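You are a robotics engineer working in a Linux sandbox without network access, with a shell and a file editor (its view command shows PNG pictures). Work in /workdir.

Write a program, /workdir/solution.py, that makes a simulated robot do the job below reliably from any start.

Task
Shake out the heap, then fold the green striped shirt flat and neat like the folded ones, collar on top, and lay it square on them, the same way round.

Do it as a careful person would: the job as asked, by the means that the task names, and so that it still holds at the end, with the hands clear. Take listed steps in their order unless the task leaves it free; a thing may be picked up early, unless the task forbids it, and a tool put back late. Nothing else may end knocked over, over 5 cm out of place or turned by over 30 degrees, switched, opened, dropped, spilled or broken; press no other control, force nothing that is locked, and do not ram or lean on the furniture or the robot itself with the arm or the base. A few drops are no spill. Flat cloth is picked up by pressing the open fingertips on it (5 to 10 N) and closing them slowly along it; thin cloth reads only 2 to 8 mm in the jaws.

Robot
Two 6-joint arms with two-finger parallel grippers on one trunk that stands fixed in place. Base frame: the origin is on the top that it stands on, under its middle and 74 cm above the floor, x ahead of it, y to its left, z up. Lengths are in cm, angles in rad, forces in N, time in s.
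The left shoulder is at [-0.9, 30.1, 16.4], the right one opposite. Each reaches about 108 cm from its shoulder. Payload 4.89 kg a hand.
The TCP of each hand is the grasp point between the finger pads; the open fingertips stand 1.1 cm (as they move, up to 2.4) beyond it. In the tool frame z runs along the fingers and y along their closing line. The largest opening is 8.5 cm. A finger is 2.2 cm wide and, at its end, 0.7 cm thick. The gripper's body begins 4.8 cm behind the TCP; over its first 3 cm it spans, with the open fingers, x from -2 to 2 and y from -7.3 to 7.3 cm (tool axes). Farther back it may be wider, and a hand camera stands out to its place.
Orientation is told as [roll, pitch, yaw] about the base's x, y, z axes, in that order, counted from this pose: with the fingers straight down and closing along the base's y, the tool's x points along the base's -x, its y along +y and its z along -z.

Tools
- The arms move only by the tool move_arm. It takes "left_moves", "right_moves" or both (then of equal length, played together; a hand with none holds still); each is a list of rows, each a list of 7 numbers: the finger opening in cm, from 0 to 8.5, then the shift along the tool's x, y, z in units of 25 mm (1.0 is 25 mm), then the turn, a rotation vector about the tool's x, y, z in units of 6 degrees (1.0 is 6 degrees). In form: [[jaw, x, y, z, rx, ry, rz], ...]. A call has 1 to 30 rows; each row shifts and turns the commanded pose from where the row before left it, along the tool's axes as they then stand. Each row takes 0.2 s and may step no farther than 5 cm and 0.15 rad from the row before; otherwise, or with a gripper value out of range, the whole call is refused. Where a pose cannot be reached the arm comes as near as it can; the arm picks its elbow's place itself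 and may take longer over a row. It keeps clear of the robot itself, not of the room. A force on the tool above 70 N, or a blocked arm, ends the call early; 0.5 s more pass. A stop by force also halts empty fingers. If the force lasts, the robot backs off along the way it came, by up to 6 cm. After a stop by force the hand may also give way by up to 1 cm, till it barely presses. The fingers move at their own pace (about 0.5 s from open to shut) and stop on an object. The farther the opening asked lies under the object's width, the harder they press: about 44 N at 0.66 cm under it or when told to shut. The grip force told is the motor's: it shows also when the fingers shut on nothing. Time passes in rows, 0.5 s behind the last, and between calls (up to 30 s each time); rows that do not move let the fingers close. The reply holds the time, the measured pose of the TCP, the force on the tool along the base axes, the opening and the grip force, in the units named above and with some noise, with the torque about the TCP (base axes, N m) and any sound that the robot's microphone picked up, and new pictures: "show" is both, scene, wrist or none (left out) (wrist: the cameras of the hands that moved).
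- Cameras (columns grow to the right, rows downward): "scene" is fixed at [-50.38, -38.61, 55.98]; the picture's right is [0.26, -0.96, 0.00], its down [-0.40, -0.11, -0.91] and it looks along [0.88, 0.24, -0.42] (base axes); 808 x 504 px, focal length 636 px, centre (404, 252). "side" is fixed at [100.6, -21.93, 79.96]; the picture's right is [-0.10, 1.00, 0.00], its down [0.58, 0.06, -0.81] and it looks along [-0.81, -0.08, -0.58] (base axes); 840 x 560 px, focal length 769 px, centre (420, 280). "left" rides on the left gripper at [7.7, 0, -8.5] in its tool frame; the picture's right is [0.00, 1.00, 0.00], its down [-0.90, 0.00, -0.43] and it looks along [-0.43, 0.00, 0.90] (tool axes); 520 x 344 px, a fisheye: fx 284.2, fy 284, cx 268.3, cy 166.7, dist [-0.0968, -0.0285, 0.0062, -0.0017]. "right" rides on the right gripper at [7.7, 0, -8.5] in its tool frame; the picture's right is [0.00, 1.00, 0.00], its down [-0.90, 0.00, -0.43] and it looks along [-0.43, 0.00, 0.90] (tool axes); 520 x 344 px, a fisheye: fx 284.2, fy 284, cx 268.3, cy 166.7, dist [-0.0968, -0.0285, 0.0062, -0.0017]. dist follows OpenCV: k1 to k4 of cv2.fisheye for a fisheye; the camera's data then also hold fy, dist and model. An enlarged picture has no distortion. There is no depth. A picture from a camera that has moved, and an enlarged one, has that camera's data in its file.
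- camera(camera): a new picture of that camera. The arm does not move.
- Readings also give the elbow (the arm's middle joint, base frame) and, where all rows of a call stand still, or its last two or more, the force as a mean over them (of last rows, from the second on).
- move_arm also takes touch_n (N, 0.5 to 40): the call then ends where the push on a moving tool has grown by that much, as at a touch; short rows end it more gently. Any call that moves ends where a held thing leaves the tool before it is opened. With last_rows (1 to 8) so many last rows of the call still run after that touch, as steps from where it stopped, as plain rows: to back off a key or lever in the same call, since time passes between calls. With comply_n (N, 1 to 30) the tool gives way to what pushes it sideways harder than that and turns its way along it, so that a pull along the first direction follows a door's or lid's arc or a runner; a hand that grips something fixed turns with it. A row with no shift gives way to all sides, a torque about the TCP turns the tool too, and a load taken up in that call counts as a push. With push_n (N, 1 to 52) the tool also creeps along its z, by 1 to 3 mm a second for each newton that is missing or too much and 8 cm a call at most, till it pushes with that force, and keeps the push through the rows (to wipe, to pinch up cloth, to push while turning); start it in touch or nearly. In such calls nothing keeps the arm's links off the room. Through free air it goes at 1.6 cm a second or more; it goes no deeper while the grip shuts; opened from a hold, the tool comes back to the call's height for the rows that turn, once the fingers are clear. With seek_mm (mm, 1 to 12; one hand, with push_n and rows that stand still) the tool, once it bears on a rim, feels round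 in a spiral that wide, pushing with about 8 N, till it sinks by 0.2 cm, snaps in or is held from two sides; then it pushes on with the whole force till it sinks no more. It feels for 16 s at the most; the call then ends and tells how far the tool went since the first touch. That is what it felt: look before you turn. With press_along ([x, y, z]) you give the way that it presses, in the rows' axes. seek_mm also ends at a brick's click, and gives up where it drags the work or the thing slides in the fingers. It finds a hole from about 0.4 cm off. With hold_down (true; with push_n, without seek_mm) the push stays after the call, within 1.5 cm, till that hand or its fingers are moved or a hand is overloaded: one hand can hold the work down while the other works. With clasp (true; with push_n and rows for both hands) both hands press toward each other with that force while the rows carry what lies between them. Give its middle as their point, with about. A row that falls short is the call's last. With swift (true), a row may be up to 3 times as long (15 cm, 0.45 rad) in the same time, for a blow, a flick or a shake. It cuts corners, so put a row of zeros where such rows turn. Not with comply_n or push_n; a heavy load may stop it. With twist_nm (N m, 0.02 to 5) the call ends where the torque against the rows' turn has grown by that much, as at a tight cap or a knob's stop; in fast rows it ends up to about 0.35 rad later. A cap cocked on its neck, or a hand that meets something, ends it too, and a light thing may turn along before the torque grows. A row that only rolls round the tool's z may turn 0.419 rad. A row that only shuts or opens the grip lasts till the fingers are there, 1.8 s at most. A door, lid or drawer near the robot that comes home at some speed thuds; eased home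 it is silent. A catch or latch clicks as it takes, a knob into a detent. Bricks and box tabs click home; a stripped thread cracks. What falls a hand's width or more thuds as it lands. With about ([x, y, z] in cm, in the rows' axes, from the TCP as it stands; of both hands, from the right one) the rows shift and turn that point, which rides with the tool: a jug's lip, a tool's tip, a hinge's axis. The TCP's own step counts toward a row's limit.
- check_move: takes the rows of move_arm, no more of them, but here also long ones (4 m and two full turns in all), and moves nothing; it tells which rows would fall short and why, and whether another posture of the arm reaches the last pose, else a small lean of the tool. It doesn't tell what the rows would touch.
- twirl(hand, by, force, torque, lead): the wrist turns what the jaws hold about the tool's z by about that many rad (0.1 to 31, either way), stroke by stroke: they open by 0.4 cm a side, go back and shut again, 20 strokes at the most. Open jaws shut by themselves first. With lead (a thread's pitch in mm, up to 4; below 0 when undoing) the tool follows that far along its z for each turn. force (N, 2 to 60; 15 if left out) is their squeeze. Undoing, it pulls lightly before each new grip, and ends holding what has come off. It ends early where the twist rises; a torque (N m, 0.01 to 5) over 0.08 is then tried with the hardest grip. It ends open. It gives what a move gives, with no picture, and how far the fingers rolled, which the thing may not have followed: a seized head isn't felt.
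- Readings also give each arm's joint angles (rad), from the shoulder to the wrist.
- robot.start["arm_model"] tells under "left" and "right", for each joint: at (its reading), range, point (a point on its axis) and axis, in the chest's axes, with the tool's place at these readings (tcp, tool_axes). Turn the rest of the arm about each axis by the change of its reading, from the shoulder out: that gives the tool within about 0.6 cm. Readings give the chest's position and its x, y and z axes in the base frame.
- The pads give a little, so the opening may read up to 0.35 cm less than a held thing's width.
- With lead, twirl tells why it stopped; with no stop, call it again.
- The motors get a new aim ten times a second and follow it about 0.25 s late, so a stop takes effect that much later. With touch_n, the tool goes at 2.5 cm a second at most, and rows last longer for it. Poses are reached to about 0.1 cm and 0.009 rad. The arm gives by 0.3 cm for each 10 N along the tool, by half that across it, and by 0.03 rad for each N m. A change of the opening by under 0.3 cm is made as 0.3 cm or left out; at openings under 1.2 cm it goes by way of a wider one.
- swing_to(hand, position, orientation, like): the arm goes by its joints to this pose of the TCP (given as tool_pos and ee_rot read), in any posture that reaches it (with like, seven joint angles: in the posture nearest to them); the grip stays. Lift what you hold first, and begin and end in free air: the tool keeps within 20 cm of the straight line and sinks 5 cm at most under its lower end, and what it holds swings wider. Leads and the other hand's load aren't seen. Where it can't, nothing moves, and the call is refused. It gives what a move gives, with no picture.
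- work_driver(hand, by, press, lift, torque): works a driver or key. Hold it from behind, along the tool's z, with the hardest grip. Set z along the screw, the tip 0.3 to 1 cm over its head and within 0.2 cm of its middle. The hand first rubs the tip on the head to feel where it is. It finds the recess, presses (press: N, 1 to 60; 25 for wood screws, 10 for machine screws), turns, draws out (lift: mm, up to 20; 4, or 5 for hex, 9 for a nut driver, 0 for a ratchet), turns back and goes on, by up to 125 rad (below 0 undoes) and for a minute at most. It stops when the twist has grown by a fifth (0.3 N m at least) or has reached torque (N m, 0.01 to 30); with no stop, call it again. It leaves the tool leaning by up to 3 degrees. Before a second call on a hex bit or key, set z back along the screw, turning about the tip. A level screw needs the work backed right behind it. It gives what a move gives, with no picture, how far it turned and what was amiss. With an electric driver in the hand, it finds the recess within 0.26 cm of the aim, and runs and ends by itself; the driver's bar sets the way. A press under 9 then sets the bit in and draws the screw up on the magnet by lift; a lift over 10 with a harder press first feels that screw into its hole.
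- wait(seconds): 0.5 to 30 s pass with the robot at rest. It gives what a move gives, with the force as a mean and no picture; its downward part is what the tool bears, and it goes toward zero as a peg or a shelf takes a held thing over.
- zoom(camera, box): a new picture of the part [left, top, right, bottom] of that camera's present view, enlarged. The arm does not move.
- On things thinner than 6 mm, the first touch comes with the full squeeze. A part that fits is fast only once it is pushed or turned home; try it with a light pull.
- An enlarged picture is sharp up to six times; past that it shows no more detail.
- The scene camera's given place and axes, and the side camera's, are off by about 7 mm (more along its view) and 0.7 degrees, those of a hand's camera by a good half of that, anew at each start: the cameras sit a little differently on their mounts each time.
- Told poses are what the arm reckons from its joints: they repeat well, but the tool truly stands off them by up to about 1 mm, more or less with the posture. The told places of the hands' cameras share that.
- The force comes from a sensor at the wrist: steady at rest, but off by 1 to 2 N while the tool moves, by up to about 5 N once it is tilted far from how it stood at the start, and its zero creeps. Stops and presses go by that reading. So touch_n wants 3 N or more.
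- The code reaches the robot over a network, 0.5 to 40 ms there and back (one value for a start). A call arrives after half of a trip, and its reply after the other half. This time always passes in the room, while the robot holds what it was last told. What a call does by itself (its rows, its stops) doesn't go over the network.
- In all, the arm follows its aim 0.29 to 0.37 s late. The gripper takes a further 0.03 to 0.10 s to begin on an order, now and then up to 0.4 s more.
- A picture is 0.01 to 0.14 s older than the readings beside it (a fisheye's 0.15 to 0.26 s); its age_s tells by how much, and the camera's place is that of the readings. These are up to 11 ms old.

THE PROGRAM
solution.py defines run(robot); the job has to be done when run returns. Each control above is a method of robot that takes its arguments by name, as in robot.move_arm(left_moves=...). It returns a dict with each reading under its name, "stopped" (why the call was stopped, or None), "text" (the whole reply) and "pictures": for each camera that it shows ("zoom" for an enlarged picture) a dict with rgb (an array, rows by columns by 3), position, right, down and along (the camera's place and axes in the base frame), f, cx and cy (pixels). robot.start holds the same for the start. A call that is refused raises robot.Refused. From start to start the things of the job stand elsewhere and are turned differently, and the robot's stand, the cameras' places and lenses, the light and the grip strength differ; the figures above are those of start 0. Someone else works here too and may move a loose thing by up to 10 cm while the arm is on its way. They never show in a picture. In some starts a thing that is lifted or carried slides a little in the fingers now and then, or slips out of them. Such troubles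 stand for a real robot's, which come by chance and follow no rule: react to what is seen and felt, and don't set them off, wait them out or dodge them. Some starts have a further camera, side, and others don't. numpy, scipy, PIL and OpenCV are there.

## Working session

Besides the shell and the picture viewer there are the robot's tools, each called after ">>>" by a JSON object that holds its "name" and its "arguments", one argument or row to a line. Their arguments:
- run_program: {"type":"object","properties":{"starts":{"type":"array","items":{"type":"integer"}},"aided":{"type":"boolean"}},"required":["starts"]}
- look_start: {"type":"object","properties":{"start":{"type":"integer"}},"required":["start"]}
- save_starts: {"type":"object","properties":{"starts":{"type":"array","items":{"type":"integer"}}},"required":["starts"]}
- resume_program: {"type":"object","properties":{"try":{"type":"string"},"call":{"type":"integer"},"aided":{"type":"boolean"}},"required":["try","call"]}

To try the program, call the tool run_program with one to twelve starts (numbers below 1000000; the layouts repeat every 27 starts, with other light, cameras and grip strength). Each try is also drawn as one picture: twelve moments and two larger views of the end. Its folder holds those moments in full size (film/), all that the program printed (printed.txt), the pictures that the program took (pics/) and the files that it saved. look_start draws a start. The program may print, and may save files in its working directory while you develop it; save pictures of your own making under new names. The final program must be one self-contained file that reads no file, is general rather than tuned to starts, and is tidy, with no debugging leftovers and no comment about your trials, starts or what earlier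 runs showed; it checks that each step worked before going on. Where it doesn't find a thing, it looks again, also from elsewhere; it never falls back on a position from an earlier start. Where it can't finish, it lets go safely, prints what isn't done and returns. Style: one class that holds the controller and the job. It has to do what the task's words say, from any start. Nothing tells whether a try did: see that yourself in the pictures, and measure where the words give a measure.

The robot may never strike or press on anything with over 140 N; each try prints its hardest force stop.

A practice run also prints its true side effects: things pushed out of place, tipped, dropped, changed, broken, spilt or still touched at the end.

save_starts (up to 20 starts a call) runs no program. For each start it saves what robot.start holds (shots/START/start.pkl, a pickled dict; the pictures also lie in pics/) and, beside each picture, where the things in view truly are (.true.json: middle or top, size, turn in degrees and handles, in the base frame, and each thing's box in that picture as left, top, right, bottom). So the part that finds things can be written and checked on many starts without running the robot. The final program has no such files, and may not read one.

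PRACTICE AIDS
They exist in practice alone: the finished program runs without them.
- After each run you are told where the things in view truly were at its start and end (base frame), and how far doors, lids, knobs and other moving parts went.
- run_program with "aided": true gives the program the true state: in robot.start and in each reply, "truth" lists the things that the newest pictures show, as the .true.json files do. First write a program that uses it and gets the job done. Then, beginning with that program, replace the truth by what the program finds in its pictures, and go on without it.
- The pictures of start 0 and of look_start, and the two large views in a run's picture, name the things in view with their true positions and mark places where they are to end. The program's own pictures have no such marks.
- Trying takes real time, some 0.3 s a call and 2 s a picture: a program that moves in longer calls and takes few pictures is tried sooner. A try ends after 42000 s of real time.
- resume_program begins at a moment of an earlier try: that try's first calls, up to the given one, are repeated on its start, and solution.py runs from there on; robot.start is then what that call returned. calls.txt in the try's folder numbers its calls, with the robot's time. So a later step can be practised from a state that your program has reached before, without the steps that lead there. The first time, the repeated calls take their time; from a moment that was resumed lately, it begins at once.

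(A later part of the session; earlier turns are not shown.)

View /workdir/dev/m1.jpg

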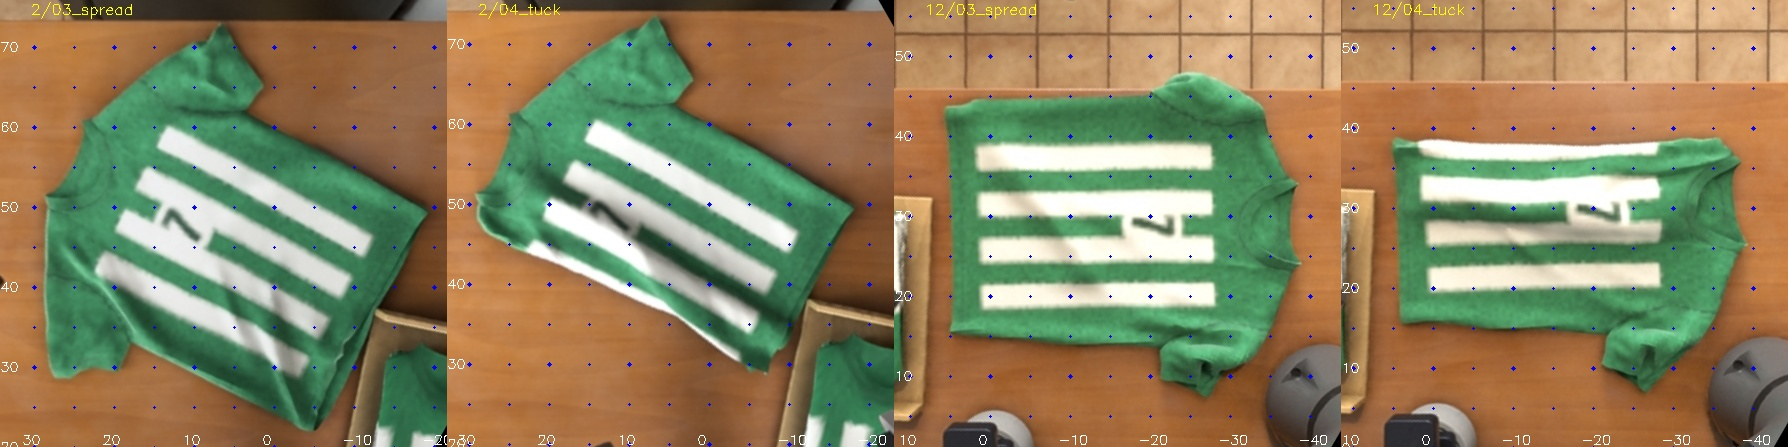

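```bash
cd /workdir; ls; ls dev src; wc -l src/*; cat src/a_geometry.py
```

```text
dev
pics
runs
shots
solution.py
src
start0
dev:
__pycache__
base.py
batch3.py
build.sh
ctl.py
ctl_old.py
ends.py
geo.py
kin.py
layouts.json
log.py
log_tail.py
m1.jpg
m2.jpg
mock.py
mont.py
motion.py
moves.py
show.py
sim.py
stages.py
v4.py
why.py

src:
a_geometry.py
b_vision.py
c_tracks.py
d_job.py
  176 src/a_geometry.py
  185 src/b_vision.py
  107 src/c_tracks.py
  540 src/d_job.py
 1008 total
"""Shake out a striped shirt, fold it and lay it on the pile of folded ones.

The shirt is lifted by two tips of the heap, shaken and laid down. It is taken again by the hem and spread face up.
Each side is tucked under along an outer stripe. Then both hands pinch the strip across its middle and lay it, doubled,
on the pile. A look from above after every step decides what comes next. Lengths are in cm, angles in rad.
"""
import itertools
from types import SimpleNamespace

import cv2
import numpy as np
from scipy import ndimage, optimize
from scipy.spatial.transform import Rotation

# The robot. The left arm is the mirror image of the right one.
HANDS = ("left", "right")
UP = np.array([0.0, 0.0, 1.0])
TOOL_DOWN = np.diag([-1.0, 1.0, -1.0])
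MIRROR = {"left": np.array([1.0, -1.0, 1.0]), "right": np.ones(3)}
BASE = np.array([6.0, -42.0, 16.39])
UPPER_ARM, FOREARM, WRIST_SIDE, WRIST_LINK, TOOL_LENGTH, ARM_SIDE = 42.5, 39.2, 12.7, 10.0, 24.2, 13.4
JOINT_LOW = np.array([-2.9, -1.6, 0.25, -1.08, 0.3, -2.97])
JOINT_HIGH = np.array([2.9, 1.9, 2.8, 4.7, 2.84, 2.97])
CAMERA, SURVEY, MIDDLE = np.array([7.7, 0.0, -8.5]), np.array([40.0, -22.0, 52.0]), np.array([30.0, 0.0])
# Capsules: base, shoulder, upper arm, elbow, forearm, three wrist links, camera, knuckles, fingers.
RADII = np.array([9.5, 9.0, 8.0, 8.0, 5.0, 4.7, 4.7, 4.5, 2.7, 2.3, 1.9])
POST = np.array([[[0, 0, 0], [0, 0, 4]], [[-9, 0, 10], [8, 0, 10]], [[0, 0, 10], [-16, 0, 80]]], float)
POST_RADII = np.array([5.0, 3.0, 3.0])


def vec(*a):
    return np.array(a, float)


def dot(a, b):
    return (a * b).sum(-1)


def unit(a):
    return a / (np.linalg.norm(a, axis=-1, keepdims=True) + 1e-9)


def heading(angle):
    return np.stack([np.cos(angle), np.sin(angle)], -1)


def bearing(d):
    return np.arctan2(d[..., 1], d[..., 0])


def wrap(angle):
    return (angle + np.pi) % (2 * np.pi) - np.pi


def at(xy, z):
    xy = np.asarray(xy, float)[..., :2]
    return np.concatenate([xy, np.broadcast_to(np.asarray(z, float)[..., None], xy.shape[:-1] + (1,))], -1)


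def turned(v, axis, angle):
    c, s = np.cos(angle)[..., None], np.sin(angle)[..., None]
    return v * c + np.cross(axis, v) * s + axis * dot(axis, v)[..., None] * (1 - c)


def tip_reach(jaw):
    """How far the fingertips stand beyond the TCP at this opening."""
    return 2.4 - 5.7 * (1 - np.sqrt(1 - ((np.asarray(jaw) / 2 - 0.52) / 5.7) ** 2))


def tool_axes(azimuth, lean=0.0, roll=0.0, flip=1.0):
    """Fingers down and closing along the azimuth; lean tilts about the closing line, roll moves the wrist along it."""
    azimuth, lean, roll, flip = np.broadcast_arrays(*(np.asarray(a, float) for a in (azimuth, lean, roll, flip)))
    y = at(heading(azimuth), 0.0)
    ridge = np.cross(UP, y)
    z = turned(turned(-UP + 0 * y, y, lean), ridge, roll)
    y = turned(y, ridge, roll) * flip[..., None]
    return np.stack([np.cross(y, z), y, z], -1)


def inverse(hand, p, R):
    """Joint angles (elbow up) for TCP poses, and how far each pose is inside the arm's range."""
    m = MIRROR[hand]
    p, tx, tz = np.broadcast_arrays(p * m, R[..., 0] * m, R[..., 2] * m)
    w3 = p - TOOL_LENGTH * tz - BASE
    r = np.hypot(w3[..., 0], w3[..., 1])
    q1 = wrap(bearing(w3) - np.arcsin(np.clip(ARM_SIDE / r, -1, 1)))
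    f = at(heading(q1), 0.0)
    side = np.cross(UP, f)
    pitch = np.arctan2(-dot(tz, f), -tz[..., 2])
    e = np.cos(pitch)[..., None] * f - np.sin(pitch)[..., None] * UP
    w1 = w3 - WRIST_LINK * e
    a, b = dot(w1, f), w1[..., 2]
    c3 = (a * a + b * b - UPPER_ARM ** 2 - FOREARM ** 2) / (2 * UPPER_ARM * FOREARM)
    q3 = np.arccos(np.clip(c3, -1, 1))
    q2 = np.arctan2(a, b) - np.arctan2(FOREARM * np.sin(q3), UPPER_ARM + FOREARM * np.cos(q3))
    q5 = np.arccos(np.clip(dot(tz, side), -1, 1))
    q6 = np.arctan2(dot(tx, np.cross(e, tz)), -dot(tx, e))
    q = np.stack([q1, q2, q3, q2 + q3 - pitch, q5, q6], -1)
    room = np.minimum(30 * np.minimum(q - JOINT_LOW, JOINT_HIGH - q).min(-1), r - ARM_SIDE - 2.5)
    return q, room


def forward(hand, q):
    """TCP position, tool axes and the end points of the capsules around the links."""
    q1, q2, q3, q4, q5, q6 = (q[..., i:i + 1] for i in range(6))
    f = at(heading(q[..., 0]), 0.0)
    side = np.cross(UP, f)
    b = BASE + 0 * f
    elbow = b + UPPER_ARM * (np.sin(q2) * f + np.cos(q2) * UP)
    w1 = elbow + FOREARM * (np.sin(q2 + q3) * f + np.cos(q2 + q3) * UP) + (ARM_SIDE - WRIST_SIDE) * side
    pitch = q2 + q3 - q4
    e = np.cos(pitch) * f - np.sin(pitch) * UP
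    w2 = w1 + WRIST_SIDE * side
    w3 = w2 + WRIST_LINK * e
    tz = -(np.sin(pitch) * f + np.cos(pitch) * UP) * np.sin(q5) + side * np.cos(q5)
    tx = -e * np.cos(q6) + np.cross(e, tz) * np.sin(q6)
    ty = np.cross(tz, tx)
    p = w3 + TOOL_LENGTH * tz
    ends = [(b - 14 * UP, b + UP), (b, b + 14.5 * side), (b + 13.8 * side, elbow + 13.8 * side),
            (elbow + 14.5 * side, elbow + side), (elbow + 0.7 * side, w1), (w1 - 1.5 * side, w2),
            (w2 - 1.5 * e, w3), (w3 - 1.5 * tz, p - 11 * tz), (p - 9 * tz + 7 * tx, p - 10 * tz - 5 * tx),
            (p - 5.5 * tz - 3.5 * ty, p - 5.5 * tz + 3.5 * ty), (p - 5 * tz, p + tz)]
    m = MIRROR[hand]
    tx, tz = tx * m, tz * m
    return p * m, np.stack([tx, np.cross(tz, tx), tz], -1), np.stack([np.stack(c, -2) for c in ends], -3) * m


def capsule_gap(a, ra, b, rb):
    """Smallest gap between two sets of capsules (..., n, 2, 3)."""
    a, b = a[..., :, None, :, :].astype(np.float32), b[..., None, :, :, :].astype(np.float32)
    mul = lambda x, y: np.einsum("...i,...i->...", x, y)
    u, v, w = a[..., 1, :] - a[..., 0, :], b[..., 1, :] - b[..., 0, :], a[..., 0, :] - b[..., 0, :]
    uu, uv, vv, uw, vw = mul(u, u), mul(u, v), mul(v, v), mul(u, w), mul(v, w)
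    s = np.clip((uv * vw - vv * uw) / (uu * vv - uv * uv + 1e-2), 0, 1)
    t = np.clip((uv * s + vw) / (vv + 1e-6), 0, 1)
    s = np.clip((uv * t - uw) / (uu + 1e-6), 0, 1)
    d = w + s[..., None] * u - t[..., None] * v
    return (np.sqrt(mul(d, d)) - ra[:, None] - rb).min((-1, -2))


def self_gap(links):
    """Gap of one arm to its own shoulder and to the post."""
    return np.minimum(capsule_gap(links[..., 6:, :, :], RADII[6:], links[..., :3, :, :], RADII[:3]),
                      capsule_gap(links[..., 3:, :, :], RADII[3:], POST, POST_RADII))


def mutual_gap(a, b):
    return capsule_gap(a, RADII, b, RADII)


def left_of(d):
    return np.stack([-d[..., 1], d[..., 0]], -1)


def place(frame, uv):
    """Points given along and across a frame (origin, axis), in the base frame."""
    uv = np.asarray(uv, float)
    return frame[0] + uv[..., :1] * frame[1] + uv[..., 1:] * left_of(frame[1])


def local(frame, xy):
    d = xy[..., :2] - frame[0]
    return np.stack([dot(d, frame[1]), dot(d, left_of(frame[1]))], -1)


def outside(frame, half, xy):
    """How far points lie outside a rectangle; below zero inside it."""
    return (np.abs(local(frame, xy)) - half).max(-1)


def excess(x):
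    return np.clip(x, 0, None)


def ring(centre, radius):
    return centre + radius * heading(np.arange(6) * np.pi / 3)
```

```bash
cd /workdir; cat src/b_vision.py
```

```text
# The shirt: u runs from the hem to the collar, v across. Frames of folded shirts stand in their middle.
LENGTH, AREA, SIDE_FOLD, HALF_FOLD = 42.8, 1500.0, 8.9, 20.4
STRIPE_FROM, STRIPE_TO, STRIPE_PITCH, STRIPE_WIDTH = 3.6, 33.4, 5.93, 3.2
FOLDED, BOARD, PILE_TOP = vec(11.4, 9.4), vec(13.5, 11.3), 5.0
CELL = 0.25


def grid(u0, u1, v0, v1, step):
    return np.stack(np.meshgrid(np.arange(u0, u1, step), np.arange(v0, v1, step), indexing="ij"), -1)


def front_print(u, v):
    """1 where the shirt's front is white, -1 where it is green, 0 on the number."""
    stripe = (np.abs(np.abs(v) % STRIPE_PITCH - STRIPE_PITCH / 2) < STRIPE_WIDTH / 2) & (np.abs(v) < 2 * STRIPE_PITCH)
    white = stripe & (u > STRIPE_FROM) & (u < STRIPE_TO)
    return np.where((np.abs(v) < 1.4) & (np.abs(u - 25.5) < 3.8), 0.5, 2.0 * white - 1)


def pattern(uv, **layers):
    """Sample points with a weight for each layer of a top view; a perfect match scores 1."""
    total = sum(np.abs(w).sum() for w in layers.values())
    return SimpleNamespace(uv=uv.reshape(-1, 2), layers={k: w.ravel() / total for k, w in layers.items()})


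def front_pattern(half_width):
    uv = grid(1.25, 40.5, 0.25 - half_width, half_width, 0.5)
    u, v = uv[..., 0], uv[..., 1]
    return pattern(uv, tone=front_print(u, v) * np.where(np.abs(v) < 8, 1, 0.5 * (u < 36)))


def hem_pattern():
    uv = grid(-3.75, 12, -19.75, 20, 0.5)
    u, v = uv[..., 0], np.abs(uv[..., 1])
    inside, around = (u > 0.8) & (v < 14.8), (u < -0.8) | (v > 17)
    return pattern(uv, cloth=inside * np.where((u < 4) | (v > 11.5), 1, 0.1) - 1.0 * around,
                   tone=-1.0 * (inside & (u < 2.5)))


def folded_pattern():
    uv = grid(-13.75, 14, -11.75, 12, 0.5)
    u, v = uv[..., 0], uv[..., 1]
    inside, around = (np.abs(u + 0.5) < 10) & (np.abs(v) < 8.5), (np.abs(uv) > FOLDED + 0.7).any(-1)
    return pattern(uv, tone=front_print(u + LENGTH - FOLDED[0], v) * inside, cloth=-1.0 * around)


FRONT, STRIP, HEM, PACKAGE = front_pattern(15), front_pattern(8), hem_pattern(), folded_pattern()


def project(picture, points):
    d = points - np.asarray(picture["position"])
    x, y, z = (d @ np.asarray(picture[k]) for k in ("right", "down", "along"))
    r = np.hypot(x, y) + 1e-9
    angle = np.arctan2(r, z)
    if picture.get("model") == "fisheye":
        radius = angle * np.polyval([*picture["dist"][::-1], 1], angle ** 2)
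    else:
        radius = np.tan(np.minimum(angle, 1.2))
    scale = np.where(angle < 1.2, radius, 99) / r
    return picture["cx"] + picture["f"] * x * scale, picture["cy"] + picture.get("fy", picture["f"]) * y * scale


def top_view(picture, centre, half, z, cell=CELL):
    """The picture drawn on the level plane at height z and sorted by colour."""
    xy = centre + grid(-half, half, -half, half, cell)
    u, v = project(picture, at(xy, z))
    rgb = cv2.remap(cv2.GaussianBlur(picture["rgb"], (0, 0), 0.7), u.astype(np.float32), v.astype(np.float32),
                    cv2.INTER_LINEAR)
    r, g, b = np.moveaxis(np.log(rgb + 3.0), -1, 0)
    green = ndimage.binary_opening((g - r > 0.22) & (g > b), iterations=int(0.3 / cell) + 1)
    level = np.median(g[green]) if green.any() else np.inf
    white = ~green & (np.abs(r - b) < 0.32) & (g > level - 0.1) & (ndimage.distance_transform_edt(~green) * cell < 4)
    if white.any():
        white &= r - b < np.median((r - b)[white]) + 0.17
    view = SimpleNamespace(xy=xy, cell=cell, z=z, eye=np.asarray(picture["position"], float), warmth=r - b, light=r,
                           green=green, white=white)
    return keep_only(view, ndimage.binary_fill_holes(ndimage.binary_opening(green | white, iterations=2)))


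def keep_only(view, mask):
    view.mask, view.points = mask, view.xy[mask]
    view.cloth = 2.0 * mask - 1
    view.tone = (1.0 * view.white - view.green) * mask
    return view


def area(view):
    return len(view.points) * view.cell ** 2


def seen_at(view, z):
    """Where the view's lines of sight cross another height."""
    return view.eye[:2] + (view.xy - view.eye[:2]) * (view.eye[2] - z) / (view.eye[2] - view.z)


def blobs(view, least):
    """Connected pieces of cloth with at least so much green in them, the largest first."""
    labels, n = ndimage.label(view.mask)
    area = np.bincount(labels[view.green & view.mask], minlength=n + 1) * view.cell ** 2
    return [labels == k for k in np.argsort(-area) if k and area[k] >= least]


def sample(view, layer, xy):
    return ndimage.map_coordinates(layer, np.moveaxis((xy - view.xy[0, 0]) / view.cell, -1, 0), order=1, mode="nearest")


def agreement(view, shape, frame):
    xy = place(frame, shape.uv)
    return sum(sample(view, getattr(view, name), xy) @ w for name, w in shape.layers.items())


def match(view, shape):
    """The frame in which a pattern fits the view best, and its score."""
    skip = int(round(0.5 / view.cell))
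    maps = {name: getattr(view, name)[::skip, ::skip].astype(np.float32) for name in shape.layers}
    middle = shape.uv.mean(0)
    reach = int(np.linalg.norm(shape.uv - middle, axis=1).max() * 2) + 2
    found = []
    for angle in np.radians(np.arange(0, 360, 5)):
        cells = np.round(2 * place((0, heading(angle)), shape.uv - middle)).astype(int) + reach
        score = 0
        for name, w in shape.layers.items():
            kernel = np.zeros((2 * reach + 1,) * 2, np.float32)
            np.add.at(kernel, tuple(cells.T), w)
            score = score + cv2.filter2D(maps[name], -1, kernel, borderType=cv2.BORDER_REPLICATE)
        i, j = np.unravel_index(score.argmax(), score.shape)
        found.append((score[i, j], *view.xy[i * skip, j * skip], 20 * angle))

    def frame(x):
        return place((x[:2], heading(x[2] / 20)), -middle), heading(x[2] / 20)

    x = np.array(max(found)[1:])
    best = optimize.minimize(lambda x: -agreement(view, shape, frame(x)), x, method="Nelder-Mead",
                             options=dict(initial_simplex=x + np.vstack([np.zeros(3), 0.6 * np.eye(3)]), xatol=0.03))
    return frame(best.x), -best.fun


def on_stripe(view, frame, u, v):
    """Where the point (u, v) of the shirt lies, corrected by the stripes next to it."""
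    near = np.clip(u, STRIPE_FROM + 3, STRIPE_TO - 3)
    uv = grid(near - 2.5, near + 2.6, v - 4.5, v + 4.6, 0.25)
    shifts = np.arange(-2, 2.1, 0.1)
    scores = [(sample(view, view.tone, place(frame, uv + (0, s))) * front_print(uv[..., 0], uv[..., 1])).mean()
              for s in shifts]
    return place(frame, (u, v + shifts[np.argmax(scores - 0.02 * shifts ** 2)]))


def farthest_tips(points):
    """Pairs of far apart corners of an outline, the farthest first."""
    hull = cv2.convexHull(points.astype(np.float32))[:, 0].astype(float)
    pairs = []
    for pair in sorted(itertools.combinations(hull, 2), key=lambda p: -np.linalg.norm(p[0] - p[1])):
        pair = np.array(pair)
        if all(min(np.abs(pair - p).max(), np.abs(pair[::-1] - p).max()) > 4 for p in pairs):
            pairs.append(pair)
    return pairs[:6]


def inside_tip(points, tip, depth):
    """A point this far in from a tip of the cloth, in the middle of the cloth there."""
    return tip + depth * unit(points[np.linalg.norm(points - tip, axis=1) < 2 * depth].mean(0) - tip)


def fit_table(views):
    """The rectangle that best covers the wood colour around the robot: its frame and half sizes."""
    xy, vote = views[0].xy, -0.002
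    for view in views:
        seen = (view.warmth > 0.35) & (view.light > 3.8)
        wood = np.percentile(view.warmth[seen & (np.linalg.norm(xy - (20, 0), axis=-1) < 30)], 60)
        shades = np.clip(100 * view.warmth[seen], 0, 100 * wood).astype(np.uint8)
        limit = cv2.threshold(shades, 0, 1, cv2.THRESH_OTSU)[0] / 100
        vote = vote + seen * np.clip(np.minimum(view.warmth - limit, wood + 0.35 - view.warmth), -0.1, 0.1)
    edges, best = np.arange(-130, 131), (-np.inf,)
    for angle in np.radians(np.arange(0, 90, 1.0)):
        u, v = local((0, heading(angle)), xy).reshape(-1, 2).T
        votes = np.histogram2d(u, v, (edges, edges), weights=vote.ravel())[0]
        box = np.array([[110, 150], [110, 150]])
        for k in (0, 1) * 4:
            total = np.r_[0, np.moveaxis(votes, k, 0)[:, slice(*box[1 - k])].sum(1).cumsum()]
            box[k] = total[:126].argmin(), 135 + total[135:].argmax()
        score = total[box[1, 1]] - total[box[1, 0]]
        if score > best[0]:
            best = score, (place((0, heading(angle)), edges[box].mean(1)), heading(angle)), np.diff(box).ravel() / 2
    return best[1:]
```

```bash
cd /workdir; cat src/c_tracks.py
```

```text
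# The four ways to handle the shirt. jaw and push: the pinch. closing: its direction against the line between the hands,
# swivels: other directions that will do. length: what hangs below the hands, top: how high they go, drag: how far the
# cloth is pulled along once it lies. tilt: how far the wrists lean ahead at the end. speed: cm a row.
SHAKE = SimpleNamespace(jaw=3.5, push=6, closing=np.pi / 2, swivels=np.radians([0, 45, -45, 90]), length=29, top=45,
                        drag=4, tilt=0.26, firm=0.3, speed=4.6, span=39, inset=2.0, stroke=11)
SPREAD = SimpleNamespace(jaw=3.0, push=6, closing=0.0, swivels=np.radians([0, 30, -30]), length=41, top=50,
                         drag=5, tilt=0.2, firm=1.5, speed=4.3, grip=(1.0, 13.2))
TUCK = SimpleNamespace(jaw=3.0, push=6, closing=np.pi / 2, swivels=np.radians([0, 20, -20]), length=0, tilt=0.78, firm=3.0,
                       speed=2.5, grips=np.array([[2.5, 8.9], [37.0, 8.9]]), reach=(6.0, 10.5))
STACK = SimpleNamespace(jaw=4.0, push=8, closing=np.pi / 2, swivels=np.radians([0, 20, -20]), length=21, top=32,
                        drag=3, tilt=0.52, firm=1.5, speed=3.5, side=7.2, inset=1.2)

# The tilts (lean, roll) that a hand may take along a track, and the cost of what cannot be done.
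TILTS = np.radians([(a, b) for a in range(-60, 61, 15) for b in range(-60, 61, 15) if np.hypot(a, b) < 62])
CAN_PINCH = (TILTS[:, 1] == 0) & (np.abs(TILTS[:, 0]) < 0.8)
PINCH_COST = 16 * TILTS[:, 0] ** 4
TILT_CHANGE = ((TILTS[:, None] - TILTS) ** 2).sum(-1)
BARRED = 1e3
MAST = vec(-5, 0)


def crowding(gap):
    return 0.05 * np.clip(3 - gap, 0, 3) ** 2 + (gap < 0) * (BARRED - 30 * gap)


def hand_track(style, grips, floor, keys, turns, onward, hang=0):
    """Fingertip points of the hands: above the grips, on them, through the keys and away."""
    points, angles, hang_key = [at(grips, floor + 10), at(grips, floor)], [0.0, 0.0], 1
    ahead = np.sin(style.tilt) * onward
    for i, (key, turn) in enumerate(zip([*keys, keys[-1] + 8 * UP], [*turns, turns[-1]])):
        n = int(np.linalg.norm(key - points[-1], axis=-1).max() / 14) + 2
        points += list(np.linspace(points[-1], key, n)[1:])
        angles += list(np.linspace(angles[-1], turn, n)[1:])
        if i == hang:
            hang_key = len(points) - 1
    wrist, weight = np.zeros((len(points), 2)), np.full(len(points), 0.25)
    wrist[-4:], weight[1], weight[-2] = ahead, 2.5, style.firm
    azimuth = bearing(grips[-1] - grips[0]) + style.closing + np.array(angles)
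    return SimpleNamespace(style=style, points=np.array(points), azimuth=azimuth, wrist=wrist, weight=weight,
                           hang=hang_key)


def lay_track(style, grips, floor, ends, onward, base=0.0, slack=0.0, bulge=0.0):
    """Lift the cloth, take it round the mast and lay it out behind the hands as they sink onward to the ends."""
    back = style.length + style.drag
    start = ends - back * onward
    here, there = grips.mean(0) - MAST, start.mean(0) - MAST
    turn = wrap(bearing(ends[-1] - ends[0]) - bearing(grips[-1] - grips[0]))
    first = bearing(grips[-1] - grips[0])
    if abs(turn) > 2.4 and np.sin(first + turn / 2) * (np.sin(first) + np.sin(first + turn)) < 0:
        turn -= 2 * np.pi * np.sign(turn)
    f = np.linspace(0, 1, int(max(np.linalg.norm(there - here) / 12, abs(turn) / 0.45)) + 2)[:, None]
    radius = (1 - f) * np.linalg.norm(here) + f * np.linalg.norm(there) + bulge * np.sin(np.pi * f)
    middle = MAST + radius * heading((1 - f) * bearing(here) + f * bearing(there))[:, 0]
    span = (1 - f) * np.linalg.norm(grips[-1] - grips[0]) + f * (np.linalg.norm(ends[-1] - ends[0]) - slack)
    half = span / 2 * heading(first + f * turn)[:, 0]
    keys = [at(grips, floor + 5), *at(np.stack([middle - half, middle + half], 1)[:, :len(grips)], style.top)]
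    turns, hang = [0.0, *(f[:, 0] * turn)], len(keys) - 1
    sinking = [(back, style.top), (back, style.top - SHAKE.stroke)] * bool(slack) + [(back, style.length + 1)]
    sinking += [(0.28 * style.length + style.drag, 0.28 * style.length + 1), (1.5, 3), (0, 1.5)]
    keys += [at(ends - b * onward, base + z) for b, z in sinking]
    return hand_track(style, grips, floor, keys, turns + [turn] * len(sinking), onward, hang)


def tuck_track(grips, outward, reach):
    """Lift a fold line in over the shirt till the flap hangs, then set it back down on the flap."""
    reach = np.asarray(reach, float)
    keys = [at(grips - (back * reach + more)[:, None] * outward, up * reach + over) for back, more, up, over in
            ((0.4, 0, 0.4, 1), (1, 1, 1, 2), (1, 1.5, 1, -0.5), (0.5, 1, 0.5, 0.5), (0, 1, 0, 2), (0, 0.3, 0, 1.6))]
    return hand_track(TUCK, grips, 0.3, keys, [0.0] * len(keys), outward)


def effort(*pairs):
    """A rough cost of reaching pairs of points in turn, each hand keeping to its own end of the pairs."""
    costs = []
    for order in (1, -1):
        cost = 0
        for pair in pairs:
            pair = pair[..., ::order, :]
            r = np.linalg.norm(pair - [(BASE * MIRROR[hand])[:2] for hand in HANDS], axis=-1)
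            cost = cost + (excess(27 - r) ** 2 / 64 + excess(r - 76) ** 2 / 80 + excess(8 - pair[..., 0]) / 12).sum(-1)
            cost = cost + 4 * excess(0.3 - unit(pair[..., 0, :] - pair[..., 1, :])[..., 1]) ** 2
        costs.append(cost)
    return np.minimum(*costs)


def cheapest(choices, other=None):
    """The cheapest run of tilts through a hand's choices, clear of the other arm's links if they are given."""
    cost = choices.cost
    if other is not None:
        cost, open_ = cost.copy(), np.nonzero(cost < BARRED)
        cost[open_] += 0.5 * crowding(mutual_gap(choices.links[open_], other[open_[1]]))
    total, came_from = cost[:, 0], []
    for n in range(1, cost.shape[1]):
        onward = total[:, None] + choices.step[:, n - 1]
        came_from.append(onward.argmin(-1))
        total = onward.min(-1) + cost[:, n]
    layer, last = np.unravel_index(total.argmin(), total.shape)
    tilts = [last]
    for before in came_from[::-1]:
        tilts.insert(0, before[layer, tilts[0]])
    n = np.arange(len(tilts))
    own = choices.cost[layer, n, tilts].sum() + choices.step[layer, n[:-1], tilts[1:], tilts[:-1]].sum()
    return SimpleNamespace(cost=own, total=total.min(), layer=choices.layers[layer],
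                           **{name: getattr(choices, name)[layer, n, tilts] for name in ("p", "R", "q", "links")})
```

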